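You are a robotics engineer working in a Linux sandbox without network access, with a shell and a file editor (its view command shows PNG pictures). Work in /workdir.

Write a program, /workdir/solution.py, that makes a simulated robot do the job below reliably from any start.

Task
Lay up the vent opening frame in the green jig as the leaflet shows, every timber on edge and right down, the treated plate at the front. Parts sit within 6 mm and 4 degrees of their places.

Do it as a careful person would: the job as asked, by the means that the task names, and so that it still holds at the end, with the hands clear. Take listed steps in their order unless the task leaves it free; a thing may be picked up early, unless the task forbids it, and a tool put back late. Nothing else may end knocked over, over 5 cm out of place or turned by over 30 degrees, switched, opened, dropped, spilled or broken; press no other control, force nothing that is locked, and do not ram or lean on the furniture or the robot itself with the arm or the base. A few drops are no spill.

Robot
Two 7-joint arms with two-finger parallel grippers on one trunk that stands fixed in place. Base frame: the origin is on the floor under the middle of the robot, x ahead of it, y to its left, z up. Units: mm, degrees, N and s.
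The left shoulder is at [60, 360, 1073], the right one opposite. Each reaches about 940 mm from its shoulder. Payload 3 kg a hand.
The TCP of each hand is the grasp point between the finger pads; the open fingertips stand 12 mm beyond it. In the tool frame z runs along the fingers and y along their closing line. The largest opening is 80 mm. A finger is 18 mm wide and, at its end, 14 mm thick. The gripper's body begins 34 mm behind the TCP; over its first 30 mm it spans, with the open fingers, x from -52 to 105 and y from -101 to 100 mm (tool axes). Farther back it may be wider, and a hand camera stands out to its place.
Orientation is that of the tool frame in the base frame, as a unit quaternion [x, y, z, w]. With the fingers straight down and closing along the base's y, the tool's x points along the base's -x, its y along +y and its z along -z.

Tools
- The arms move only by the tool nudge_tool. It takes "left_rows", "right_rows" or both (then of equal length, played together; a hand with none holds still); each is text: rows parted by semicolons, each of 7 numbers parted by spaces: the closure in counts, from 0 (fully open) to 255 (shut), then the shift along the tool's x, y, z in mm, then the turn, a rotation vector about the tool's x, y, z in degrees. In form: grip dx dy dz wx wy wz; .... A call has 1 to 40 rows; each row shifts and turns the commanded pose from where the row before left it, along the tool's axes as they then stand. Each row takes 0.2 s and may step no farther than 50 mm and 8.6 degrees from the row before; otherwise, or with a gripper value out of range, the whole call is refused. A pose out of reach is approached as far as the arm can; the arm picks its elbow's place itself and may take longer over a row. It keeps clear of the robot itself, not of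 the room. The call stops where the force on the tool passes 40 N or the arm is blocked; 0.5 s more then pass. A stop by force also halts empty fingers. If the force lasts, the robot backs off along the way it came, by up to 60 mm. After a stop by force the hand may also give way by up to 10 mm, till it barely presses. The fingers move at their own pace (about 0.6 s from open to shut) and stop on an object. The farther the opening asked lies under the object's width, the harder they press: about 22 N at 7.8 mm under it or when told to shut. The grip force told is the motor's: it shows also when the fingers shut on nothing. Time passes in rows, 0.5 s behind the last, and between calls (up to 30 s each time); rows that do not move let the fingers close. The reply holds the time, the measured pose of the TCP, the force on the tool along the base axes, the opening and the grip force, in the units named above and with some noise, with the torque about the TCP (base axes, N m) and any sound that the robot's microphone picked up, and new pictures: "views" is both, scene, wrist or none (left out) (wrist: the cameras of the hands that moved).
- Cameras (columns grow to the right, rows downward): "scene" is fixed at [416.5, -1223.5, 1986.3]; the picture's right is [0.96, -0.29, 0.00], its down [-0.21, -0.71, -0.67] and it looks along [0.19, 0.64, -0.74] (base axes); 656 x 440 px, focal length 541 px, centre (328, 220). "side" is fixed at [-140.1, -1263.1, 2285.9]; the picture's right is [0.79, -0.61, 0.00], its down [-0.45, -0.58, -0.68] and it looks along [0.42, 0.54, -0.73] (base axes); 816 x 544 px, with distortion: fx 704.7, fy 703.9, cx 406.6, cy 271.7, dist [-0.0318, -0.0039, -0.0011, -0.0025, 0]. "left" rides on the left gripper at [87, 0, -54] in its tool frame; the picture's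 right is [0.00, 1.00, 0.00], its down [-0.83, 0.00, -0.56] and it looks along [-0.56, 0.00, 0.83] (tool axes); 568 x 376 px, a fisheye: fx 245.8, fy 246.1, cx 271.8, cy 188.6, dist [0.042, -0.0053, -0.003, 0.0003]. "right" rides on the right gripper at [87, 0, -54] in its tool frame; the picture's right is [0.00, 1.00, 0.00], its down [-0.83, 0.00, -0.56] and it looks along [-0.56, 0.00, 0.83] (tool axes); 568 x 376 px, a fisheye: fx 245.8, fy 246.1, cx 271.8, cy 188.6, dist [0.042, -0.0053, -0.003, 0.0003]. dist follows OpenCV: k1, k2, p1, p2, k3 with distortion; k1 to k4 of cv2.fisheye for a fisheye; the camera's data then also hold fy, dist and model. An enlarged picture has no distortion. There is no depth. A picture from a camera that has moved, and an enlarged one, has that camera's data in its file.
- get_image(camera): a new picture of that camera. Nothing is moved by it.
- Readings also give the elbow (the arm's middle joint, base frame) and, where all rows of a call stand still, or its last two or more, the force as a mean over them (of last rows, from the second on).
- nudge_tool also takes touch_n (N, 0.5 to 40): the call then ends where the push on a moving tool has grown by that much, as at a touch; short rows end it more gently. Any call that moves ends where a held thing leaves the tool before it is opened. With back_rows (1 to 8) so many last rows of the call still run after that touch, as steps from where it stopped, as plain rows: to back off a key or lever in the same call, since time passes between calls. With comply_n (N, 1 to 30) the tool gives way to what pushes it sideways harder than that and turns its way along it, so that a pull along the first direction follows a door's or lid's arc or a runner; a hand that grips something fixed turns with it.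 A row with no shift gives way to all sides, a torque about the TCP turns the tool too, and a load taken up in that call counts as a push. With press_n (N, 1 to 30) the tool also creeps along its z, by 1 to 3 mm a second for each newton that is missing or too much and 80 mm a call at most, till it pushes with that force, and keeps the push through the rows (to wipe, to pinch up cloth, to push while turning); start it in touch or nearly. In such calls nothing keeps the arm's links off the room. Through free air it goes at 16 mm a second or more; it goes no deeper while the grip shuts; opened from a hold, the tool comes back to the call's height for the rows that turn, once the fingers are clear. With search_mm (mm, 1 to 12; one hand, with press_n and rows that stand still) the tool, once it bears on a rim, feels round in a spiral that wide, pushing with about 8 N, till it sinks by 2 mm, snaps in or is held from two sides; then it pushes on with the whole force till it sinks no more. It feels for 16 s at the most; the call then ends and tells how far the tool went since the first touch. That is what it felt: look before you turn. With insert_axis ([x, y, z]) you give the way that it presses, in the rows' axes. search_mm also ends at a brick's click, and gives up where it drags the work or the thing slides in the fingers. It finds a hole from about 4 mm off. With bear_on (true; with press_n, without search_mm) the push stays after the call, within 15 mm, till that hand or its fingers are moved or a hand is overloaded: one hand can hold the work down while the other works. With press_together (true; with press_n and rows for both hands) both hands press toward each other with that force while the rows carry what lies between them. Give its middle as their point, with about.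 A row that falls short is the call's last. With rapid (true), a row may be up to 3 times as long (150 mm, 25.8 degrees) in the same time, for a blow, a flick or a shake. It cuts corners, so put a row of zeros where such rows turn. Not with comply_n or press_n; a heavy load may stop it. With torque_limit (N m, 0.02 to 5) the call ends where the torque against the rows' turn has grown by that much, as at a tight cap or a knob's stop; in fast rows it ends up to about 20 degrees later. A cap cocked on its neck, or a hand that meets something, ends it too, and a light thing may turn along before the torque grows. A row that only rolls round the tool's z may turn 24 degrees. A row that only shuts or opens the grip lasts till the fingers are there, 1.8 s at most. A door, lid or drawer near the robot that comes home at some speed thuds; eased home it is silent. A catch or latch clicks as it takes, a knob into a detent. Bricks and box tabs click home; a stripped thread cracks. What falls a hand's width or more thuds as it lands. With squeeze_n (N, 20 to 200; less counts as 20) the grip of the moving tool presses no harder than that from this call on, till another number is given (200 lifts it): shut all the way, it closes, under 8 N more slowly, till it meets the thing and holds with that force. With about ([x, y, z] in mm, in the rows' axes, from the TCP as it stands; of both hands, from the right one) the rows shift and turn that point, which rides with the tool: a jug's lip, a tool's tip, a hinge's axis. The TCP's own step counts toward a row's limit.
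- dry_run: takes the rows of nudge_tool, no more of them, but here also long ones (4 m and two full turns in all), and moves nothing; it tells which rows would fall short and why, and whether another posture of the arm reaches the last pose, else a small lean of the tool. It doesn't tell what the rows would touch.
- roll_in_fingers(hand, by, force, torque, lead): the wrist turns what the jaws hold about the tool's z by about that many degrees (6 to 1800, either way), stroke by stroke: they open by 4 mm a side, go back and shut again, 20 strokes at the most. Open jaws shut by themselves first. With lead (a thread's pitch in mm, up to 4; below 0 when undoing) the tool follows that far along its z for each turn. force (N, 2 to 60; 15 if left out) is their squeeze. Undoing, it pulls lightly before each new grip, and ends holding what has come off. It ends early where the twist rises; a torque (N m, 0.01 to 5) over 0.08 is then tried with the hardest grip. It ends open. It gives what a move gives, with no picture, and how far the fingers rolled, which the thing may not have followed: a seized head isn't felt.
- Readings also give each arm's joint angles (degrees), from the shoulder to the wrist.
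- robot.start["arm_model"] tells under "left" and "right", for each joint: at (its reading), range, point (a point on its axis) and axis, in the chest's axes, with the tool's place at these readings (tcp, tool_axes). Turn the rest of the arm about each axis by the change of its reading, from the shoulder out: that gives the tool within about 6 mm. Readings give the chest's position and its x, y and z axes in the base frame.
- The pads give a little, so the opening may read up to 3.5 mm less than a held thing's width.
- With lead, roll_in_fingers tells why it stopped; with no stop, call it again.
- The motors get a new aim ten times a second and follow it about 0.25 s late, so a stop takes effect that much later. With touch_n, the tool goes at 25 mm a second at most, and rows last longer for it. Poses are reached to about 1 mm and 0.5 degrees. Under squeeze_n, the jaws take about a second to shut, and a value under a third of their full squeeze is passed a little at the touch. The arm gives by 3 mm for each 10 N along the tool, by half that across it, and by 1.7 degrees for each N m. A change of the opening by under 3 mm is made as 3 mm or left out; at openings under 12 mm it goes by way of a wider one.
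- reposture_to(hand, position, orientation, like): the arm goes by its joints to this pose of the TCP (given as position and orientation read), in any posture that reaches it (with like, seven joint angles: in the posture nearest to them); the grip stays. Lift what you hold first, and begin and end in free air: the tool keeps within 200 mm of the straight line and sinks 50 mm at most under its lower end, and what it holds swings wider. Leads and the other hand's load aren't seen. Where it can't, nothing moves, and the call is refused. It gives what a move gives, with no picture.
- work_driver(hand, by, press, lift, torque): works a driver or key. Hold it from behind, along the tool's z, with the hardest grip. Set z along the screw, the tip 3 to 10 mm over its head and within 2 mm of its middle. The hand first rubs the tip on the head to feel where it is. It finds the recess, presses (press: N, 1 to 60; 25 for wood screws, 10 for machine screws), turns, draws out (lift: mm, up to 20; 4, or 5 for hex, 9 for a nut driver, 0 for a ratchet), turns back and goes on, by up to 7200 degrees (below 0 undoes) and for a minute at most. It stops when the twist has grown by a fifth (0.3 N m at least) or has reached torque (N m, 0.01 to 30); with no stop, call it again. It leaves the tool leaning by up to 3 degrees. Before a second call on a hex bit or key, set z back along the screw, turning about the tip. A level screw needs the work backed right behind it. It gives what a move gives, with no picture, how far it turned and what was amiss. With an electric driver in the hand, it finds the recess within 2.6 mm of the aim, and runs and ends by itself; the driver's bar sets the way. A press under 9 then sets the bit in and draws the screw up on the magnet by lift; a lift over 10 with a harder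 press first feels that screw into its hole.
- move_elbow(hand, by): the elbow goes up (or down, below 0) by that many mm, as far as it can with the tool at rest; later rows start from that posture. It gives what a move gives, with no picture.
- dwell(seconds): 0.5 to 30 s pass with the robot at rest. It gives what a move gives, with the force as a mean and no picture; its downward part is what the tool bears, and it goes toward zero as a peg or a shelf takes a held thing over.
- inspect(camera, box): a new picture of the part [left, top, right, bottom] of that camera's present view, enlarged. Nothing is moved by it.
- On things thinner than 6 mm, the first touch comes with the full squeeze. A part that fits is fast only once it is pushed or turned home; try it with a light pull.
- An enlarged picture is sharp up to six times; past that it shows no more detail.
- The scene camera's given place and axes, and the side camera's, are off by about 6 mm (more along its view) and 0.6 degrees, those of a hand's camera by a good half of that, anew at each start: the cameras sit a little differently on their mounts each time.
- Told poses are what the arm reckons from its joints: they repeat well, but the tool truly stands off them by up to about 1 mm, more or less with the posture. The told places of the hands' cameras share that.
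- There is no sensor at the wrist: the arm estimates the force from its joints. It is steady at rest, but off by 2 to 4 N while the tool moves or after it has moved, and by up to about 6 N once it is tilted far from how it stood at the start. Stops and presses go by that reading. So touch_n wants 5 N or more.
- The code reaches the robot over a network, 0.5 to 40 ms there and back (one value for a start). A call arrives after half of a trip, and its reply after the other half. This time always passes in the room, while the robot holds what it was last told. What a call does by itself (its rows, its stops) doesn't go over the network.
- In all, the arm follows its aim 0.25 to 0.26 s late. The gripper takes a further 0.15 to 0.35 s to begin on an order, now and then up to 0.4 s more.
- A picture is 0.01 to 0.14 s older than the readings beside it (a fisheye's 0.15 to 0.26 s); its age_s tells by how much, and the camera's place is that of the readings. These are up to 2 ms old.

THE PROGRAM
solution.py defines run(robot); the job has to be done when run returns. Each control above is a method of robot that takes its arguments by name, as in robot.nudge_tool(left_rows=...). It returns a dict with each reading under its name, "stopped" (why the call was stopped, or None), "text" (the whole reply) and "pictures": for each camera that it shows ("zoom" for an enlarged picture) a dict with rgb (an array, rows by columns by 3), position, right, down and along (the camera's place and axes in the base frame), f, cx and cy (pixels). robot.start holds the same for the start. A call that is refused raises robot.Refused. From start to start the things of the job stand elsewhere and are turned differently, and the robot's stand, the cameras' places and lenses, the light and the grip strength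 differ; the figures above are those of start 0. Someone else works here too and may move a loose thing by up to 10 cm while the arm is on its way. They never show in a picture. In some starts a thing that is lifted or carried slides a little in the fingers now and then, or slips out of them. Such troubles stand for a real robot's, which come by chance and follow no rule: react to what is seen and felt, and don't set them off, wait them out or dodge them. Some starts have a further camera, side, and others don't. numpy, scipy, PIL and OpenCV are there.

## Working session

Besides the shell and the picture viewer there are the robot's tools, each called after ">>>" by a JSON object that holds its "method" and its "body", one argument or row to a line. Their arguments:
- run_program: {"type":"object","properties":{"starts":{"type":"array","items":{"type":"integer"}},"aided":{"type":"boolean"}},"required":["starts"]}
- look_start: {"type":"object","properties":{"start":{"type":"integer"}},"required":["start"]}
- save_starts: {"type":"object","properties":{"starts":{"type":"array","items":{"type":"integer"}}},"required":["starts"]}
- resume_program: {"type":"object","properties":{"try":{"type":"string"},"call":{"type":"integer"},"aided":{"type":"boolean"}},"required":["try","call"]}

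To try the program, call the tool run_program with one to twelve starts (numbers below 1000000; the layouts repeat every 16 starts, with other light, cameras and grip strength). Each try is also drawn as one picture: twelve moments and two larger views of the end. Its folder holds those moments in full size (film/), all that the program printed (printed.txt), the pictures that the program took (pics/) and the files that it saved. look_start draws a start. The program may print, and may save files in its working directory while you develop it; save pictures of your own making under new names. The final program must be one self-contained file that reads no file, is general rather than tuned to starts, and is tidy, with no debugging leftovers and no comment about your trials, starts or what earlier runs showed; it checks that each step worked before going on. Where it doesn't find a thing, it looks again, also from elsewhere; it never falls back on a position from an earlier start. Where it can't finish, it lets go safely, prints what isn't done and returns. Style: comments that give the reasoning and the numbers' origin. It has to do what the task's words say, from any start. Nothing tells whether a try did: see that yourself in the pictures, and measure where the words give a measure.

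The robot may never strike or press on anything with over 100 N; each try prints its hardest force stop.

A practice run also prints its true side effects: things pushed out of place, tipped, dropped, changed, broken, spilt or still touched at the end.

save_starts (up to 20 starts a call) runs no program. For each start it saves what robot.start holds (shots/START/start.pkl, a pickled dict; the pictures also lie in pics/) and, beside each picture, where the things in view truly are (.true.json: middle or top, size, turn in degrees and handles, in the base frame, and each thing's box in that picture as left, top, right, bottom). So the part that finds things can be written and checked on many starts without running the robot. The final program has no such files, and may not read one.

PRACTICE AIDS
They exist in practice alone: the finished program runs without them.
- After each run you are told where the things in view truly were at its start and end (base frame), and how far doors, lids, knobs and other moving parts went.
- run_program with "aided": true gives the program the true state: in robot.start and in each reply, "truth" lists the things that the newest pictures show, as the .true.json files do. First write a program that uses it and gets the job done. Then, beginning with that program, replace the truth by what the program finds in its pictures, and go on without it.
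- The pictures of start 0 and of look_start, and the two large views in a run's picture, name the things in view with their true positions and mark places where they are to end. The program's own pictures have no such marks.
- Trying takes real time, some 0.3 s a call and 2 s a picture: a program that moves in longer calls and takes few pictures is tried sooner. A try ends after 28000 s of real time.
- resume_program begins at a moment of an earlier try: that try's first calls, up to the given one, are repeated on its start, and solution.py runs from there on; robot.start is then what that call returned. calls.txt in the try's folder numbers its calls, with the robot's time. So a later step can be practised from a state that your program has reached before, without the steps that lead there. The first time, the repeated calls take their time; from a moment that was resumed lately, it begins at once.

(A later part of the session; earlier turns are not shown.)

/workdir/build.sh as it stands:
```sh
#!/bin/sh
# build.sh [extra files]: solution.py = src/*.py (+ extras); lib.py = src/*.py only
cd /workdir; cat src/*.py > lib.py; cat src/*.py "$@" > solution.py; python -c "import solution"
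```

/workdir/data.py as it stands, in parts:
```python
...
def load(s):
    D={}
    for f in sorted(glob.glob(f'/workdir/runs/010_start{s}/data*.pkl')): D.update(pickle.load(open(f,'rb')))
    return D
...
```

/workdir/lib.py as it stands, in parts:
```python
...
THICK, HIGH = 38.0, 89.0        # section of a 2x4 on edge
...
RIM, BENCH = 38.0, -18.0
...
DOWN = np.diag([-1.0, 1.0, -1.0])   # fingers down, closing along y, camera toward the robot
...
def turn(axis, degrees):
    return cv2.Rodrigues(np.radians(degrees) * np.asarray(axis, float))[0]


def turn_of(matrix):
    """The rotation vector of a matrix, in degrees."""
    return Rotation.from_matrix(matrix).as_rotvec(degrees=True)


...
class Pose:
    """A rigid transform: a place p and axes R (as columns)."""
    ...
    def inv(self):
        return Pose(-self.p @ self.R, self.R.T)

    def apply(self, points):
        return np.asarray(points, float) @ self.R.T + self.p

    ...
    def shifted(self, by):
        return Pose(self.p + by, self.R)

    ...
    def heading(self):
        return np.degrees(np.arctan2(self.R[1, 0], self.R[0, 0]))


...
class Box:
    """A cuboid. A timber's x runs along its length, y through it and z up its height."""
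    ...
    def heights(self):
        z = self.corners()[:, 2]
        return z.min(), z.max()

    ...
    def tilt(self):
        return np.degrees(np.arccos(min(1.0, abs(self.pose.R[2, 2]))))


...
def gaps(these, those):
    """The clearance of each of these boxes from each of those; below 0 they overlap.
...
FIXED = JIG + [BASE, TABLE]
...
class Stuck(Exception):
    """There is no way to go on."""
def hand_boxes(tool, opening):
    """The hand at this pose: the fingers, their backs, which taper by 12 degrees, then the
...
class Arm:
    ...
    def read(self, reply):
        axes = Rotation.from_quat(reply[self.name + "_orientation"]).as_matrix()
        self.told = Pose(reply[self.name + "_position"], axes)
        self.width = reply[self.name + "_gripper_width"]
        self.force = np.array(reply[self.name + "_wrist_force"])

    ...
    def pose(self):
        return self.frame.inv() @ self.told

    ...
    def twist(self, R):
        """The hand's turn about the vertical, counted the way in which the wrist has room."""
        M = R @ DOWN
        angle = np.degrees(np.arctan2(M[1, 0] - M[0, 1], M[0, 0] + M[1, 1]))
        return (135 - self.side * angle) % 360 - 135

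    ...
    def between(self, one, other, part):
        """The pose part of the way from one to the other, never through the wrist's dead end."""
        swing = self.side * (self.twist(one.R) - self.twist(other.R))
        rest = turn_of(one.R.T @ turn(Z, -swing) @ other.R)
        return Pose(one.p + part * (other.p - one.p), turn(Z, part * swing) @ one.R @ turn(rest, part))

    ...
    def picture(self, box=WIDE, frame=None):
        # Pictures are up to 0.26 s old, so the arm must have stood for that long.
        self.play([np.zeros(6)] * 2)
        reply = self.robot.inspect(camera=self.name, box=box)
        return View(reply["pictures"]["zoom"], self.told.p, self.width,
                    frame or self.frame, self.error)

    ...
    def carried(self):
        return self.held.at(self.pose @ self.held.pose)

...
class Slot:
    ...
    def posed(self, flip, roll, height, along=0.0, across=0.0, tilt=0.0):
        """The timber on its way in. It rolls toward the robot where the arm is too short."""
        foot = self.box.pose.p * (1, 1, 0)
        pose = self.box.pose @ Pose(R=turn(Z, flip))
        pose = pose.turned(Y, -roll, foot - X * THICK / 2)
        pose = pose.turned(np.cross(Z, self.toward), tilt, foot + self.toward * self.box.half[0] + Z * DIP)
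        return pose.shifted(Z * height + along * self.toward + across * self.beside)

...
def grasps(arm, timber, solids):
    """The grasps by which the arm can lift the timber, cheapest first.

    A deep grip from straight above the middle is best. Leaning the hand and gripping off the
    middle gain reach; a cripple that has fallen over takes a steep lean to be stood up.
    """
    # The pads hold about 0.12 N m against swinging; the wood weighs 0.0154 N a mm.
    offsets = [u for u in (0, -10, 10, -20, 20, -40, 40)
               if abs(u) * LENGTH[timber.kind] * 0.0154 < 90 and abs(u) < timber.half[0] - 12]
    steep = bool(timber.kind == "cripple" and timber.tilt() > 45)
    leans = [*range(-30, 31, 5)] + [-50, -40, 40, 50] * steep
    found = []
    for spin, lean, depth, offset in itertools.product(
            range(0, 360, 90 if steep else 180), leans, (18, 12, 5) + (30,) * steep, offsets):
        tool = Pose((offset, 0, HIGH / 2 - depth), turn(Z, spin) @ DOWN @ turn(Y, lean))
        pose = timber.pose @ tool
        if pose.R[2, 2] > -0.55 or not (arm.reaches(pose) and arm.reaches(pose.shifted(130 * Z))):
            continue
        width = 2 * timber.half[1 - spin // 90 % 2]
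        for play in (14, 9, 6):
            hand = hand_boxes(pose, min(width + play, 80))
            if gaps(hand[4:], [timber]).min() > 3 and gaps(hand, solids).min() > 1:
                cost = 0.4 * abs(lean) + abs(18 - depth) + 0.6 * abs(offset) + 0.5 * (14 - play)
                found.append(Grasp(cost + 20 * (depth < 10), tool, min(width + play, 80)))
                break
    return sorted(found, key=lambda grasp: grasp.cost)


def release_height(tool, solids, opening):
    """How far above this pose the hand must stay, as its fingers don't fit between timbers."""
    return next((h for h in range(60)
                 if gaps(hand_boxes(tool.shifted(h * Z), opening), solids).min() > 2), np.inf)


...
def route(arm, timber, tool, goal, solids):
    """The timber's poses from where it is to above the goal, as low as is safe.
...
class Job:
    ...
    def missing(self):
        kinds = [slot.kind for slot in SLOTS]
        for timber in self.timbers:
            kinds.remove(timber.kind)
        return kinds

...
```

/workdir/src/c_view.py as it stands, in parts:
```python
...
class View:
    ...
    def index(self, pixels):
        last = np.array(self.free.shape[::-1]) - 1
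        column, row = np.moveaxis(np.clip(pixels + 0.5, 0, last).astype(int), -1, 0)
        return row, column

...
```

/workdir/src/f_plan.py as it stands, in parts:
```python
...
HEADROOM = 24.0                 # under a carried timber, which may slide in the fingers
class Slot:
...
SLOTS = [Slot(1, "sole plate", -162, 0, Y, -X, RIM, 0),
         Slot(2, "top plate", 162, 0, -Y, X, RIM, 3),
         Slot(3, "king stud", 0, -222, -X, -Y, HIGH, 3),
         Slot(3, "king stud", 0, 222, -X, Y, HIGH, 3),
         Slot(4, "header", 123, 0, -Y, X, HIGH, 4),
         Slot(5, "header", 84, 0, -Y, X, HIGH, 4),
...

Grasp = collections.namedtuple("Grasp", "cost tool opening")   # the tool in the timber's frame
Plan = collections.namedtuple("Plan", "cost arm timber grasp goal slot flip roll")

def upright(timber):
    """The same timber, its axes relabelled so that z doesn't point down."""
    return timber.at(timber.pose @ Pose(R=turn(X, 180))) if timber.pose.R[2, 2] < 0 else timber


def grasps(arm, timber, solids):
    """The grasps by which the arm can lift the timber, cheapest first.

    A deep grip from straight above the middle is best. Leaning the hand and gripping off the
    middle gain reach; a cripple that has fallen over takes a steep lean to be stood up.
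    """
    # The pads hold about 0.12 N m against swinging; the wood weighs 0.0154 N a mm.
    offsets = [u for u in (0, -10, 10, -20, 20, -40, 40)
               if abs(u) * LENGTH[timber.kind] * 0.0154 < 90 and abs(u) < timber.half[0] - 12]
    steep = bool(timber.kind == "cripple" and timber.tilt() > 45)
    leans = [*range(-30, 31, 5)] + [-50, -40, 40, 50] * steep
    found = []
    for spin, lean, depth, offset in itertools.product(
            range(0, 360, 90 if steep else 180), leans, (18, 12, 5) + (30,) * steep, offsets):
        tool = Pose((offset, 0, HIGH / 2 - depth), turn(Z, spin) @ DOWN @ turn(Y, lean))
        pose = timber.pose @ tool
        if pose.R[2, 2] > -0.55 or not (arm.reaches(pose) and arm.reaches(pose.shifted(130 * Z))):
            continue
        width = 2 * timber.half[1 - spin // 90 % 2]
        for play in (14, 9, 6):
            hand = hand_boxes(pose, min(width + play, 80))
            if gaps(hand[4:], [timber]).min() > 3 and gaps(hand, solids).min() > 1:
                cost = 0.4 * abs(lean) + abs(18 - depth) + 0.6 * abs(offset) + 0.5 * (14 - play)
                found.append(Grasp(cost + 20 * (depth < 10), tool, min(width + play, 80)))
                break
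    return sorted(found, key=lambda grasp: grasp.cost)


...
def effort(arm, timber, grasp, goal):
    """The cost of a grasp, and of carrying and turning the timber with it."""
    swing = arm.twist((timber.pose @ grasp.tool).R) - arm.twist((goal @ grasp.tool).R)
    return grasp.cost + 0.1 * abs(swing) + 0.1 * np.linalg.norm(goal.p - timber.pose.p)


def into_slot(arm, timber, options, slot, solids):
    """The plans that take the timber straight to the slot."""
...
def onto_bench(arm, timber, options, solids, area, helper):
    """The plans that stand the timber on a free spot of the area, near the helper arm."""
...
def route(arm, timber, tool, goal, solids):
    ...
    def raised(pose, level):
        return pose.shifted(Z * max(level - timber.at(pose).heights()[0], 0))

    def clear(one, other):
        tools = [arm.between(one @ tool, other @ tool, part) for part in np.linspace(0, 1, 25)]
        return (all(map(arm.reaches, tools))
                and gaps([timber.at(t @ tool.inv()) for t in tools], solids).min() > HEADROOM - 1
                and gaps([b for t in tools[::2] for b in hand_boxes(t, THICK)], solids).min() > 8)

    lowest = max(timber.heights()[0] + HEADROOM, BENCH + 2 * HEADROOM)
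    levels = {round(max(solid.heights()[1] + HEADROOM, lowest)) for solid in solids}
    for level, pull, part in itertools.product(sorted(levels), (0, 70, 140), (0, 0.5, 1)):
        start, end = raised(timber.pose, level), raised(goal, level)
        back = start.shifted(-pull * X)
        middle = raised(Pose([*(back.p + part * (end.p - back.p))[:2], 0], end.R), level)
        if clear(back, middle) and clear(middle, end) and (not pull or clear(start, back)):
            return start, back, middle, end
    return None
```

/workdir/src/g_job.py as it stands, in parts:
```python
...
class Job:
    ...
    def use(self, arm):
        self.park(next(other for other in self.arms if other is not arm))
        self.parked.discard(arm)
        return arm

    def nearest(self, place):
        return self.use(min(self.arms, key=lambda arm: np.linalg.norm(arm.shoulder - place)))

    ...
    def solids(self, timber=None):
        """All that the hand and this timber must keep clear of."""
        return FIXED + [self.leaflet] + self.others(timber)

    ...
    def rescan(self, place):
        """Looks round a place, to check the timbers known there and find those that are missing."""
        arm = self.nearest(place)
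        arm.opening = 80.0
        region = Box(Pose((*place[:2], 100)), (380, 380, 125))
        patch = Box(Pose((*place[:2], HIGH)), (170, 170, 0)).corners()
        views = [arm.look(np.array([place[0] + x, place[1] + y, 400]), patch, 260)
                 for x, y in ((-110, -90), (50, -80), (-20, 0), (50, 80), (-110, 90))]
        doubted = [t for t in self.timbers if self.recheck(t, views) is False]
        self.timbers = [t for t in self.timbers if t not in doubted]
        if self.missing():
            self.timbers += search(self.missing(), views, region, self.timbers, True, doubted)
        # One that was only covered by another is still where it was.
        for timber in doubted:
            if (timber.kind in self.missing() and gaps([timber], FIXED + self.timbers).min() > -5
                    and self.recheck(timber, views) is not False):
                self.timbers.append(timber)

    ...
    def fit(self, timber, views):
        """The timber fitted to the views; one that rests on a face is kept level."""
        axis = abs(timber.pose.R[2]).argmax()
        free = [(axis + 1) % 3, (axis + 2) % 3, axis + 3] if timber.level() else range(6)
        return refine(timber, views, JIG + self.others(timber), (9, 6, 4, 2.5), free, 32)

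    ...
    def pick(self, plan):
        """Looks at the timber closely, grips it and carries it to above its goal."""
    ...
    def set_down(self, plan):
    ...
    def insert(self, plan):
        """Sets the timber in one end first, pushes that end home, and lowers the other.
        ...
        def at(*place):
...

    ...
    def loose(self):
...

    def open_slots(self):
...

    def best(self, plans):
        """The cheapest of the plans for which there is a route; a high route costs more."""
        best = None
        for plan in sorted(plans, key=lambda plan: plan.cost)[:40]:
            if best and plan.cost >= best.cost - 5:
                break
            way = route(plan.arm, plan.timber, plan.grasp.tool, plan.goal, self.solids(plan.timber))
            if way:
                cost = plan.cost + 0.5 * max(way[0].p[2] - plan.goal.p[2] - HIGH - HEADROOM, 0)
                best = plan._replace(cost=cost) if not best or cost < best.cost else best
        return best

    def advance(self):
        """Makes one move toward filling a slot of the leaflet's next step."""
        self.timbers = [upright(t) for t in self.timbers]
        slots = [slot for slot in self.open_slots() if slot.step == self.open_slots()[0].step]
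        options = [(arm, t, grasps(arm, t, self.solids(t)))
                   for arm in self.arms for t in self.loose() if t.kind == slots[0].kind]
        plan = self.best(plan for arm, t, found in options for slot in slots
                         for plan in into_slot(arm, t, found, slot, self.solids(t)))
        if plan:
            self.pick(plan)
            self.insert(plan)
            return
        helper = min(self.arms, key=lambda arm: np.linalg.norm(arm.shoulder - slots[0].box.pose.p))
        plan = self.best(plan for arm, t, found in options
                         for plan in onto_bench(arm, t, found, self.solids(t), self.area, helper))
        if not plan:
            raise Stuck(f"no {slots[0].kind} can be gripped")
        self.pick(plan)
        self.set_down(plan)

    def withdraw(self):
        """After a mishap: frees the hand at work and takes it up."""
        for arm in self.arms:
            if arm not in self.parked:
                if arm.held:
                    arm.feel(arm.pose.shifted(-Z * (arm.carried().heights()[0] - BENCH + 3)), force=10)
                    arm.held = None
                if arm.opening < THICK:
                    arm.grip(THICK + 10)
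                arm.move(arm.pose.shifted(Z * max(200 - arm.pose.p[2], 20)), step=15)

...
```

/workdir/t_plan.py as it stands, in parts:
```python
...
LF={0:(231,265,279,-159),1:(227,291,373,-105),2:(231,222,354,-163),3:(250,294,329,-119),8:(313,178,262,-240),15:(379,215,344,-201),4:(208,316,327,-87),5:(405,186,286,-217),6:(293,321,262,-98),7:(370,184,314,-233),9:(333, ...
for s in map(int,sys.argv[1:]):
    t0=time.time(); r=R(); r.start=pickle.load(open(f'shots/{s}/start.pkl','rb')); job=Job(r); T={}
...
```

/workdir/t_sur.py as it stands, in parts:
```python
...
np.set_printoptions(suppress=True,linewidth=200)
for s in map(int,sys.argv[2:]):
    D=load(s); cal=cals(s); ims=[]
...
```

```bash
cd /workdir; python - <<'E'
p='src/f_plan.py'; s=open(p).read()
s=s.replace('''            if gaps(hand[4:], [timber]).min() > 3 and gaps(hand, solids).min() > 1:
                cost = 0.4 * abs(lean) + abs(18 - depth) + 0.6 * abs(offset) + 0.5 * (14 - play)
''','''            # The fingers' backs may ease a neighbour aside by a little, but their tips must fit.
            room = gaps(hand, solids).min(1) - (0.5, 0.5, -3, -3, 3, 3, 3)
            if gaps(hand[4:], [timber]).min() > 3 and room.min() > 0:
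                cost = 0.4 * abs(lean) + abs(18 - depth) + 0.6 * abs(offset) + 0.5 * (14 - play)
                cost += 3 * max(4 - room[2:4].min(), 0)
''')
s=s.replace('''    swing = arm.twist((timber.pose @ grasp.tool).R) - arm.twist((goal @ grasp.tool).R)
    return grasp.cost + 0.1 * abs(swing) + 0.1 * np.linalg.norm(goal.p - timber.pose.p)
''','''    first, last = (arm.twist((pose @ grasp.tool).R) for pose in (timber.pose, goal))
    return (grasp.cost + 0.1 * abs(first - last) + 0.02 * abs(first)
            + 0.1 * np.linalg.norm(goal.p - timber.pose.p) + 0.03 * np.linalg.norm(goal.p - arm.shoulder))
''')
a=s.index('    def clear(one, other):')
s=s[:a]+'''    def clear(one, other):
        tools = [arm.between(one @ tool, other @ tool, part) for part in np.linspace(0, 1, 25)]
        sagging = [timber.at((t @ tool.inv()).shifted((9 - HEADROOM) * Z)) for t in tools]
        hands = [box for t in tools[::2] for box in hand_boxes(t, THICK)]
        return all(map(arm.reaches, tools)) and all(
            gaps(boxes, solids).min() > 8 for boxes in (sagging, hands))

    lowest = max(timber.heights()[0] + HEADROOM, BENCH + 2 * HEADROOM)
    levels = {round(max(solid.heights()[1] + HEADROOM, lowest)) for solid in solids}
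    for level, pull, part in sorted(itertools.product(levels, (0, 70, 140), (0, 0.5, 1)),
                                    key=lambda way: way[0] + 0.8 * way[1] + way[2]):
        start, end = raised(timber.pose, level), raised(goal, level)
        back = start.shifted(-pull * X)
        middle = raised(Pose([*(back.p + part * (end.p - back.p))[:2], 0], end.R), level)
        if clear(back, middle) and clear(middle, end) and (not pull or clear(start, back)):
            return start, back, middle, end
    return None
'''
open(p,'w').write(s)
p='src/g_job.py'; s=open(p).read()
s=s.replace("max(way[0].p[2] - plan.goal.p[2] - HIGH - HEADROOM, 0)","max(way[0].p[2] - 1.5 * HIGH - HEADROOM, 0)")
a=s.index('    def advance('); b=s.index('    def withdraw(')
s=s[:a]+'''    def move_aside(self, timbers, helper):
        """Stands one of the timbers on a free spot near the helper arm, if there is a way."""
        plan = self.best(plan for arm in self.arms for t in timbers for plan in onto_bench(
            arm, t, grasps(arm, t, self.solids(t)), self.solids(t) + FRAME, self.area, helper))
        if plan:
            self.pick(plan)
            self.set_down(plan)
        return bool(plan)

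    def advance(self):
        """Makes one move toward filling a slot of the leaflet's next step."""
        self.timbers = [upright(t) for t in self.timbers]
        # A cripple far back takes a leaning hand, for which the finished frame leaves no room.
        for timber in self.loose():
            if timber.kind == "cripple" and not any(
                    grasps(arm, timber, FIXED + FRAME) for arm in self.arms):
                if self.move_aside([timber], self.nearest(timber.pose.p)):
                    return
        slots = [slot for slot in self.open_slots() if slot.step == self.open_slots()[0].step]
        wanted = [t for t in self.loose() if t.kind == slots[0].kind]
        options = [(arm, t, grasps(arm, t, self.solids(t))) for arm in self.arms for t in wanted]
        plan = self.best(plan for arm, t, found in options for slot in slots
                         for plan in into_slot(arm, t, found, slot, self.solids(t)))
        if plan:
            self.pick(plan)
            self.insert(plan)
        elif not self.move_aside(wanted, self.nearest(slots[0].box.pose.p)):
            raise Stuck(f"no {slots[0].kind} can be gripped")

'''+s[b:]
s=s.replace("        return self.use(min(self.arms, key=lambda arm: np.linalg.norm(arm.shoulder - place)))","        return min(self.arms, key=lambda arm: np.linalg.norm(arm.shoulder - place))")
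s=s.replace("arm = self.nearest(place)","arm = self.use(self.nearest(place))")
open(p,'w').write(s)
p='src/f_plan.py'; s=open(p).read()
s=s.replace('''
Grasp = coll''','''FRAME = [slot.box for slot in SLOTS]

Grasp = coll''')
open(p,'w').write(s)
E
cat > tp.sh <<'E'
./build.sh; export OMP_NUM_THREADS=1; (python t_plan.py 0 1 2 3 4 5 6 7 > tmp/o1 2>&1 &  python t_plan.py 8 9 10 11 12 13 14 15 > tmp/o2 2>&1; wait); cat tmp/o1 tmp/o2
E
sh tp.sh
```

```text
0 12 39 lso d18|rto d18 L10 r9|rki d12|lki d18 L10|rhe d12 r3|lhe> d18|rhe d12|lja d12|lja> d18|rja d12|rcr d12|rcr d12|lcr d12|rsi d12 L-10
1 12 44 lso d18|rto d18 r12|lki d18 L5|rki d12|rhe d12 r3|lhe> d18|rhe d12|lja d12|lja> d18|rja d12|rcr d12|rcr d12|lcr d12 u-10|rsi d12 L-10 u-10
2 12 63 lcr> d5 L25 u-10 t181|lso d18|rto d18 r12|rki d18 L-5|lki d18 L10|rhe d12 r3|lhe> d18|rhe d12|lja d12|lja> d18 L-5|rja d12|rcr d18 L-10|rcr d12|lcr d12|rsi d12
3 12 53 lcr> d12 L15 u10 t179|lso d18|rto d18 r12|lki d18 L10|rki d12 L-5|rhe d12 r3|lhe> d18|rhe d12|lja d12|lja> d18 L-5|rja d12|rcr d18|rcr d12|lcr d12|rsi d12
4 12 33 lso d18 p140|rto d18 o44 r12|rki d12|lki d18 L10|rhe d12 r3|lhe> d18|rhe d12|lja d12|lja> d18 L-5|rja d12|rcr d12|rcr d12|lcr d12 u-10|rsi d12
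5 12 30 lso d18|rto d18 r12|lki d18 L5|rki d12|rhe d12 r3|lhe> d18|rhe d12|lja d12|lja> d5 L25 u-10 t184|rja d12|rcr d18|rcr d12|lcr d12 L-5|rsi d12
6 12 50 lso d18|lcr> d12 L30 t176|rto d18 r12|rki d12|lki d18 L10|rhe d12 r3|lhe> d18 o44|rhe d12|lja d12|lja> d18|rja d12|rcr d12|rcr d12|lcr d12|rsi d12 L-5
7 12 42 lso d18|rto d18 L10 r9|lki d18 L10|rki d12 L-5|rhe d12 r3|lhe> d18|rhe d12|lja d12|lja> d18|rja d12|rcr d12|rcr d12|lcr d12 u-20|rsi d12
8 12 49 lso d18|rto d18 r12|lki d18 t179|rki d12|rhe d12 r3|lhe> d18|rhe d12|lja d12|lja> d5 L25 t165|rja d12|rcr d12|rcr d12|lcr d12 u-20|rsi d12
9 12 43 lso d18|rto d18 L-5 u-10 r9|rki d12|lki d12|rhe d12 r3|lhe> d18|rhe d12|lja d12|lja> d18|rja d12|rcr d12|rcr d12|lcr d12|rsi d12
10 12 38 lso d18|rto d18 r12|lki d18 L5|rki d12 L-5|rhe d12 r3|lhe> d18|rhe d12|lja d12|lja> d18|rja d12|rcr d12|rcr d12|lcr d12 u-20|rsi d12
11 12 39 lso d18|rto d18 L10 r9|lki d18 L5|rki d12|rhe d12 L-10 r3|lhe> d18|rhe d12|lja d12|lja> d18 L-5|rja d12|rcr d12|rcr d12|lcr d5 L-5 u-10|rsi d12
12 12 17 lso d18|rto d18 L10 r9|lki d18 L5|rki d12|rhe d12 o44 r3|lhe> d18|rhe d12|lja d12|STUCK no jack stud can be gripped
13 12 51 lcr> d5 L20 u-20 t186|lso d18|rto d18 o44 r12|lki d18 L5|rki d12 L-5|rhe d12 r3|lhe> d18|rhe d12|lja d12|lja> d18 L10 t160|rja d12|rcr d12|rcr d12|lcr d12|rsi d12
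14 12 53 lcr> d12 L15 t175|lso d18 o47|rto d18 L-5 r12|rki d12|lki d18 L10|rhe d12 L-5 r3|lhe> d18|rhe d12|lja d12|lja> d18 L10 t187|rja d12|rcr d12|rcr d12|lcr d12 t-90|rsi d12
15 12 54 lcr> d12 L15 t179|lso d18|rto d18 L10 r9|lki d18 L5|rki d12|rhe d12 r3|lhe> d18|rhe d12|lja d12|lja> d18 L-5|rja d12|rcr d18|rcr d12|lcr d12|rsi d12 L-5
```

```bash
cd /workdir; cat > tmp/dp.py <<'E'
import sys; sys.path.insert(0,'.')
src=open('t_plan.py').read()
src=src.replace("    try:\n","""    ob=job.best
    def best(plans):
        plans=sorted(plans,key=lambda p:p.cost)
        if plans and plans[0].timber.kind==KK:
            for p in plans[:6]:
                g=p.grasp.tool; w=route(p.arm,p.timber,g,p.goal,job.solids(p.timber))
                print(p.arm.name,round(p.cost),round(p.grasp.cost),g.p,turn_of(DOWN@g.R),p.flip,p.goal.p,w and w[0].p)
        print(len(plans),end=' ')
        return ob(plans)
    job.best=best
    try:
""").replace("sys.argv[1:]","sys.argv[2:]")
KK=sys.argv[1]
exec(src)
E
python tmp/dp.py 'king stud' 0; python tmp/dp.py 'jack stud' 12
```

```text
108 125 right 47 6 [ 0.  0. 32.] [0. 0. 0.] 180 [   1. -219.  174.] [ 109. -317.  140.]
left 48 4 [ 0.  0. 26.] [ 0. 10.  0.] 180 [  1. 219. 174.] [-112.  328.  158.]
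right 48 4 [ 0.  0. 26.] [  16.    0. -179.] 180 [   1. -219.  174.] [ 109. -317.  140.]
right 49 8 [ 0.  0. 32.] [ 0. -5.  0.] 180 [   1. -219.  174.] [ 109. -317.  140.]
left 50 6 [ 0.  0. 32.] [0. 0. 0.] 180 [  1. 219. 174.] [-112.  328.  158.]
right 50 6 [ 0.  0. 32.] [  -0.   -0. -180.] 180 [   1. -219.  174.] [ 109. -317.  140.]
695 left 48 4 [ 0.  0. 26.] [ 0. 10.  0.] 180 [  1. 219. 174.] [-112.  328.  158.]
left 50 6 [ 0.  0. 32.] [0. 0. 0.] 180 [  1. 219. 174.] [-112.  328.  158.]
right 52 6 [ 0.  0. 32.] [0. 0. 0.] 180 [  1. 219. 174.] [-112.  328.  158.]
left 52 8 [ 0.  0. 32.] [0. 5. 0.] 180 [  1. 219. 174.] [-112.  328.  158.]
left 53 6 [ 0.  0. 32.] [  -0.   -0. -180.] 180 [  1. 219. 174.] [-112.  328.  158.]
right 54 8 [ 0.  0. 32.] [0. 5. 0.] 180 [  1. 219. 174.] [-112.  328.  158.]
293 46 0 400 112 296 0 400 258 788 326 58 8 0 12 37 lso d18|rto d18 L10 r9|rki d12|lki d18 L10|rhe d12 r3|lhe> d18|rhe d12|lja d12|lja> d18|rja d12|rcr d12|rcr d12|lcr d12|rsi d12 L-10
104 122 706 166 56 0 400 120 left 86 6 [ 0.  0. 32.] [0. 0. 0.] 180 [-39. 179. 174.] [-150.  576.  140.]
left 88 8 [ 0.  0. 32.] [ 0. -5.  0.] 180 [-39. 179. 174.] [-150.  576.  140.]
left 88 8 [ 0.  0. 32.] [0. 5. 0.] 180 [-39. 179. 174.] [-150.  576.  140.]
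left 90 10 [ 0.  0. 32.] [  0. -10.   0.] 180 [-39. 179. 174.] [-150.  576.  140.]
left 90 10 [ 0.  0. 32.] [ 0. 10.  0.] 180 [-39. 179. 174.] [-150.  576.  140.]
left 92 12 [-10.   0.  32.] [0. 0. 0.] 180 [-39. 179. 174.] [-150.  576.  140.]
144 0 0 12 12 16 lso d18|rto d18 L10 r9|lki d18 L5|rki d12|rhe d12 o44 r3|lhe> d18|rhe d12|lja d12|STUCK no jack stud can be gripped
```

```bash
cd /workdir; python - <<'E'
from lib import *; import pickle
np.set_printoptions(suppress=True,precision=1,linewidth=200)
class R: pass
r=R(); r.start=pickle.load(open('shots/0/start.pkl','rb')); job=Job(r)
for a in job.arms: a.frame=Pose((710,-150,818))
L=job.arms[1]
t=Box.timber('king stud',Pose((-112,328,26.5),turn(Z,6)))
G=grasps(L,t,FIXED); print([(g.cost,g.tool.p[2]) for g in G[:4]])
sl=SLOTS[3]
for f in (0,180):
  d=sl.posed(f,0,0)@G[0].tool; print(gaps(hand_boxes(d,48),FIXED+FRAME[:2]).min(1), release_height(d,FIXED+FRAME[:2],48))
t=Box.timber('jack stud',Pose((209,590,26.5),turn(Z,-18)))
print(grasps(L,t,FIXED))
E
```

```text
[(0.0, np.float64(26.5)), (0.0, np.float64(26.5)), (2.0, np.float64(26.5)), (2.0, np.float64(26.5))]
[ 20.8  21.   21.   23.9  38.   46.  132. ] 0
[ 21.   20.8  23.9  21.   38.   46.  132. ] 0
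[]
```

```bash
cd /workdir; sed -i 's/arm.reaches(pose) and arm.reaches(pose.shifted(130 \* Z))/arm.reaches(pose) and arm.reaches(pose.shifted(70 * Z))/; s/for u in (0, -10, 10, -20, 20, -40, 40)/for u in (0, -10, 10, -20, 20, -28, 28)/; s/(18, 12, 5) + (30,)/(18, 12, 8, 4) + (30,)/; s/Grasp(cost + 20 \* (depth < 10)/Grasp(cost + 4 * max(12 - depth, 0)/' src/f_plan.py; ./build.sh; python - <<'E'
from lib import *; import pickle
np.set_printoptions(suppress=True,precision=1,linewidth=200)
class R: pass
r=R(); r.start=pickle.load(open('shots/0/start.pkl','rb')); job=Job(r)
for a in job.arms: a.frame=Pose((710,-150,818))
L=job.arms[1]
for x in (170,210,230,250):
  o=[]
  for yaw in (-28,-18,0,18,28):
    t=Box.timber('jack stud',Pose((x,590,26.5),turn(Z,yaw))); G=grasps(L,t,FIXED)
    o.append('-' if not G else f"{G[0].cost:.0f}:u{G[0].tool.p[0]:.0f} d{44.5-G[0].tool.p[2]:.0f} L{np.degrees(np.arcsin(G[0].tool.R[0,2])):.0f}")
  print(x,o)
E
```

```text
170 ['10:u0 d12 L10', '10:u0 d12 L10', '4:u0 d18 L10', '4:u0 d18 L10', '4:u0 d18 L10']
210 ['71:u-28 d4 L20', '49:u-28 d8 L15', '24:u-20 d12 L15', '24:u-20 d12 L15', '29:u-28 d12 L15']
230 ['-', '-', '51:u-28 d8 L20', '51:u-28 d8 L20', '68:u-20 d4 L25']
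250 ['-', '-', '73:u-28 d4 L25', '-', '-']
```

```bash
cd /workdir; df -h . | tail -1; ls runs | tail -30 | tr '\n' ' '; ls runs/010_start0 | head -20; ls runs/010_start0/pics | head -12; ls runs/010_start0/pics | wc -l; du -sh runs; cat runs/010_start0/pics/002*.json | head -c 900; head -5 runs/010_start0/calls.txt | cut -c1-200; python - <<'E'
from data import *
D=load(0); print(D['hover0']['truth'][:3])
import glob
f=sorted(glob.glob('runs/010_start0/pics/*zoom*.png'))[0]; print(f,[ (k,abs(cv2.imread(f)[:,:,::-1].astype(int)-d['pic']['rgb']).max()) for k,d in D.items() if k.startswith('calright')][:2])
E
```

```text
/dev/vda        252G  2.5G   79G   4% /
002_start4 003_start4 004_start4 004_start7 005_start4 005_start7 006_start7 007_start7 008_start0 008_start1 008_start2 008_start3 008_start4 008_start5 008_start6 008_start8 009_start2 009_start4 009_start8 010_start0 010_start1 010_start10 010_start13 010_start3 010_start5 010_start6 010_start9 calls.txt
data0.pkl
data1.pkl
data2.pkl
film
film.png
pics
printed.txt
solution.py
000_left.json
000_left.png
000_right.json
000_right.png
000_scene.json
000_scene.png
000_side.json
000_side.png
004_zoom.json
004_zoom.png
006_zoom.json
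006_zoom.png
144
953M	runs
1 4.6 s nudge_tool
2 6.5 s nudge_tool
3 6.5 s inspect
4 8.2 s nudge_tool
5 8.2 s inspect
[{'name': 'treated sole plate', 'centre': [708.0, 263.0, 844.0], 'size': [482.0, 38.0, 89.0], 'yaw': -3.0, 'tilt': 0, 'foot_top_z': [800.0, 889.0]}, {'name': 'top plate', 'centre': [742.0, -558.0, 844.0], 'size': [482.0, 38.0, 89.0], 'yaw': -3.0, 'tilt': 0, 'foot_top_z': [800.0, 889.0]}, {'name': 'king stud', 'centre': [598.0, 178.0, 844.0], 'size': [284.0, 38.0, 89.0], 'yaw': 6.0, 'tilt': 0, 'foot_top_z': [800.0, 889.0]}]
runs/010_start0/pics/004_zoom.png [('calright0', np.int64(0)), ('calright1', np.int64(225))]cat: 'runs/010_start0/pics/002*.json': No such file or directory
```

```bash
cd /workdir; cat > tmp/dbg.py <<'E'


# ======== development wrapper (not part of the solution)
import pickle as _pk, time as _tm, sys as _sys, traceback as _tb
np.set_printoptions(suppress=True, linewidth=220, precision=1)
_K={'treated sole plate':'sole plate','top plate':'top plate','king stud':'king stud','header piece':'header','jack stud':'jack stud','cripple block':'cripple','rough sill':'sill'}
_S={'truth':[],'clock':0,'n':0,'views':[],'short':[],'job':None,'states':[]}
def log(*a,short=False):
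    t=' '.join(str(x) for x in a)
    with open('log.txt','a') as f: f.write(f"{_S['n']:4d} {_S['clock']:5.0f} {t}\n")
    if short: _S['short'].append(f"[{_S['n']}] {t}")
class _Proxy:
    def __init__(s,r): s._r=r; s.start=r.start; s.Refused=r.Refused; _S['truth']=r.start.get('truth',[])
    def __getattr__(s,name):
        def call(**k):
            _S['n']+=1
            r=getattr(s._r,name)(**k)
            if r.get('truth'): _S['truth']=r['truth']
            _S['clock']=r.get('clock',_S['clock']); _S['reply']=r
            if r.get('stopped'): log('   stop:',r['stopped'][:110], np.array(r.get('left_wrist_force' if 'left_rows' in k else 'right_wrist_force')))
            snd=[l for l in r.get('text','').split('\n') if 'thud' in l or 'sound' in l.lower()]
            if snd: log('   sound:',snd[0][:100])
            return r
        return call
def _true(t):
    c=[x for x in _S['truth'] if _K.get(x['name'])==t.kind]
    if not c: return ''
    x=min(c,key=lambda x:np.linalg.norm(np.array(x['centre'])-(710,-150,818)-t.pose.p))
    d=t.pose.p-(np.array(x['centre'])-(710,-150,818))
    return f"err {d} yaw {(t.pose.heading()-x['yaw']+90)%180-90:.1f} truetilt {x['tilt']}"
def _show(t): return f"{t.kind} {t.pose.p} h{t.pose.heading():.1f} t{t.tilt():.1f} {_true(t)}"
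def _wrap(owner,name,before=None,after=None):
    f=getattr(owner,name) if not isinstance(owner,dict) else owner[name]
    def g(*a,**k):
        if before: before(*a,**k)
        r=f(*a,**k)
        if after: after(r,*a,**k)
        return r
    if isinstance(owner,dict): owner[name]=g
    else: setattr(owner,name,g)
def _view(r,self,picture,tcp,opening,frame=Pose(),error=np.zeros(6)):
    st=[f.name for f in _tb.extract_stack() if f.name not in('g','<listcomp>','<genexpr>')]
    _S['views'].append(dict(n=_S['n'],meta={k:v for k,v in picture.items() if k!='rgb'},tcp=np.array(tcp),opening=opening,frame=(frame.p,frame.R),error=np.array(error),stack=st[-7:-1],truth=_S['truth']))
_wrap(View,'__init__',after=_view)
def _state(job):
    _S['states'].append(dict(n=_S['n'],timbers=[(t.kind,t.pose.p,t.pose.R) for t in job.timbers],truth=_S['truth'],arms={a.name:(a.frame.p,a.frame.R,a.error,a.aim.p,a.aim.R,a.opening) for a in job.arms},leaflet=job.leaflet and (job.leaflet.pose.p,job.leaflet.pose.R,job.leaflet.half),area=job.area,parked=[a.name for a in job.parked]))
_wrap(Job,'__init__',after=lambda r,j,*a:_S.update(job=j))
_wrap(Job,'advance',before=_state)
_wrap(Job,'calibrate',after=lambda r,j,a:log('cal',a.name,a.frame.p,round(a.frame.heading(),2),a.error))
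_wrap(Job,'survey',after=lambda r,j,a:[log('  seen',_show(t)) for t in j.timbers if t.pose.p[1]*a.side>0])
_wrap(globals(),'find_leaflet',after=lambda r,*a:log('leaflet',(r.pose@Pose((-30,0,0))).apply([(0,210,-148),(0,-210,-148)])[:,:2].round().tolist()))
def _pick(j,p):
    g=p.grasp.tool; M=g.R if g.R[1,1]>0 else turn(Z,180)@g.R
    log(f"PICK {p.arm.name} {_show(p.timber)} d{44.5-g.p[2]:.0f} L{turn_of(DOWN@M)[1]:.0f} u{g.p[0]:.0f} o{p.grasp.opening:.0f} r{p.roll} -> {'slot' if p.slot else 'bench'} {p.goal.p}")
_wrap(Job,'pick',before=_pick)
_wrap(Job,'fit',after=lambda r,j,t,v:log('  fit',len(v),_show(r[0]),f'clarity {r[1]:.2f}'))
_wrap(Arm,'take',after=lambda r,a,t:log('  took',a.width,_S['reply'].get(a.name+'_finger_force'),_show(a.carried())))
_wrap(globals(),'in_fingers',after=lambda r,h,v:log(f"  hold slide {(h.pose.p-r[0].pose.p)@h.pose.R[:,2]:.1f} swing {turn_of(r[0].pose.R@h.pose.R.T)[1]:.1f} score {r[1]:.2f}"))
_wrap(Arm,'feel',after=lambda r,a,*p,**k:log('  feel',r,'tcp',a.pose.p,'F',a.force,_show(a.carried()) if a.held else ''))
def _refine(r,t,v,b=(),spans=None,free=None,most=16):
    if _sys._getframe(2).f_code.co_name=='examine': log('  exam',_show(r[0]),f'clarity {r[1]:.2f}')
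_wrap(globals(),'refine',after=_refine)
_wrap(Job,'rescan',before=lambda j,p:(_state(j),log('RESCAN',p,j.missing())),after=lambda r,j,p:([log('  loose',_show(t)) for t in j.loose()],log('  missing',j.missing())))
_wrap(Mishap,'__init__',before=lambda m,why,place:log('MISHAP',why,np.round(place),short=True))
_wrap(Stuck,'__init__',before=lambda m,*a:log('STUCK',*a,short=True))
_run=run
def run(robot):
    t0=_tm.time()
    try: _run(_Proxy(robot))
    except Exception: log('CRASH',_tb.format_exc()[-900:],short=True)
    _state(_S['job'])
    _pk.dump({k:_S[k] for k in('views','states')},open('dbg.pkl','wb'))
    log('END',f"{_tm.time()-t0:.0f}s real, {len(_S['views'])} views, open {len(_S['job'].open_slots())}",short=True)
    print('\n'.join(_S['short'][-8:]))
E
./build.sh tmp/dbg.py
```

```text
(no output)
```

>>> {"method": "run_program", "body": {
  "starts": [0],
  "aided": true
}}

```text
start 0: the program ran to its end; ended at 946 s after 570 calls; force stops 0; side effects: none; picture: runs/011_start0/film.png
truly, at the start (base frame, mm): treated sole plate middle [708.0, 263.0, 844.0], turned -3.0 degrees; top plate middle [742.0, -558.0, 844.0], turned -3.0 degrees; king stud middle [598.0, 178.0, 844.0], turned 6.0 degrees; king stud middle [819.0, -467.0, 844.0], turned 2.0 degrees; header piece middle [763.0, 344.0, 844.0], turned 3.0 degrees; header piece middle [740.0, -649.0, 844.0], turned 1.0 degrees; jack stud middle [610.0, 456.0, 844.0], turned -19.0 degrees; jack stud middle [834.0, 454.0, 844.0], turned 11.0 degrees; cripple block middle [798.0, 178.0, 844.0], turned 1.0 degrees; cripple block middle [599.0, -474.0, 844.0], turned -1.0 degrees; cripple block middle [508.0, -478.0, 844.0], turned 17.0 degrees; rough sill middle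 [778.0, -730.0, 844.0], turned -4.0 degrees
truly, at the end (base frame, mm): treated sole plate middle [548.0, -150.0, 862.0], turned -90.0 degrees; top plate middle [874.0, -149.0, 862.0], turned -90.0 degrees; king stud middle [711.0, 73.0, 862.0], turned 0.0 degrees; king stud middle [711.0, -372.0, 862.0], turned 0.0 degrees; header piece middle [797.0, -150.0, 862.0], turned 90.0 degrees; header piece middle [835.0, -150.0, 862.0], turned 90.0 degrees; jack stud middle [670.0, 35.0, 862.0], turned 0.0 degrees; jack stud middle [670.0, -333.0, 862.0], turned 0.0 degrees; cripple block middle [646.0, -3.0, 872.0], turned 0.0 degrees; cripple block middle [602.0, -149.0, 862.0], turned 0.0 degrees; cripple block middle [647.0, -294.0, 872.0], turned 0.0 degrees; rough sill middle [778.0, -730.0, 844.0], turned -4.0 degrees
Stopped: no cripple can be gripped
Not in place: cripple, cripple, sill
[145] MISHAP a timber doesn't sit as it should [162.   0.  44.]
[499] MISHAP a timber doesn't sit as it should [-107. -144.   44.]
[549] MISHAP a timber doesn't sit as it should [-107.  144.   44.]
[567] STUCK no cripple can be gripped
[570] END 789s real, 134 views, open 3
```

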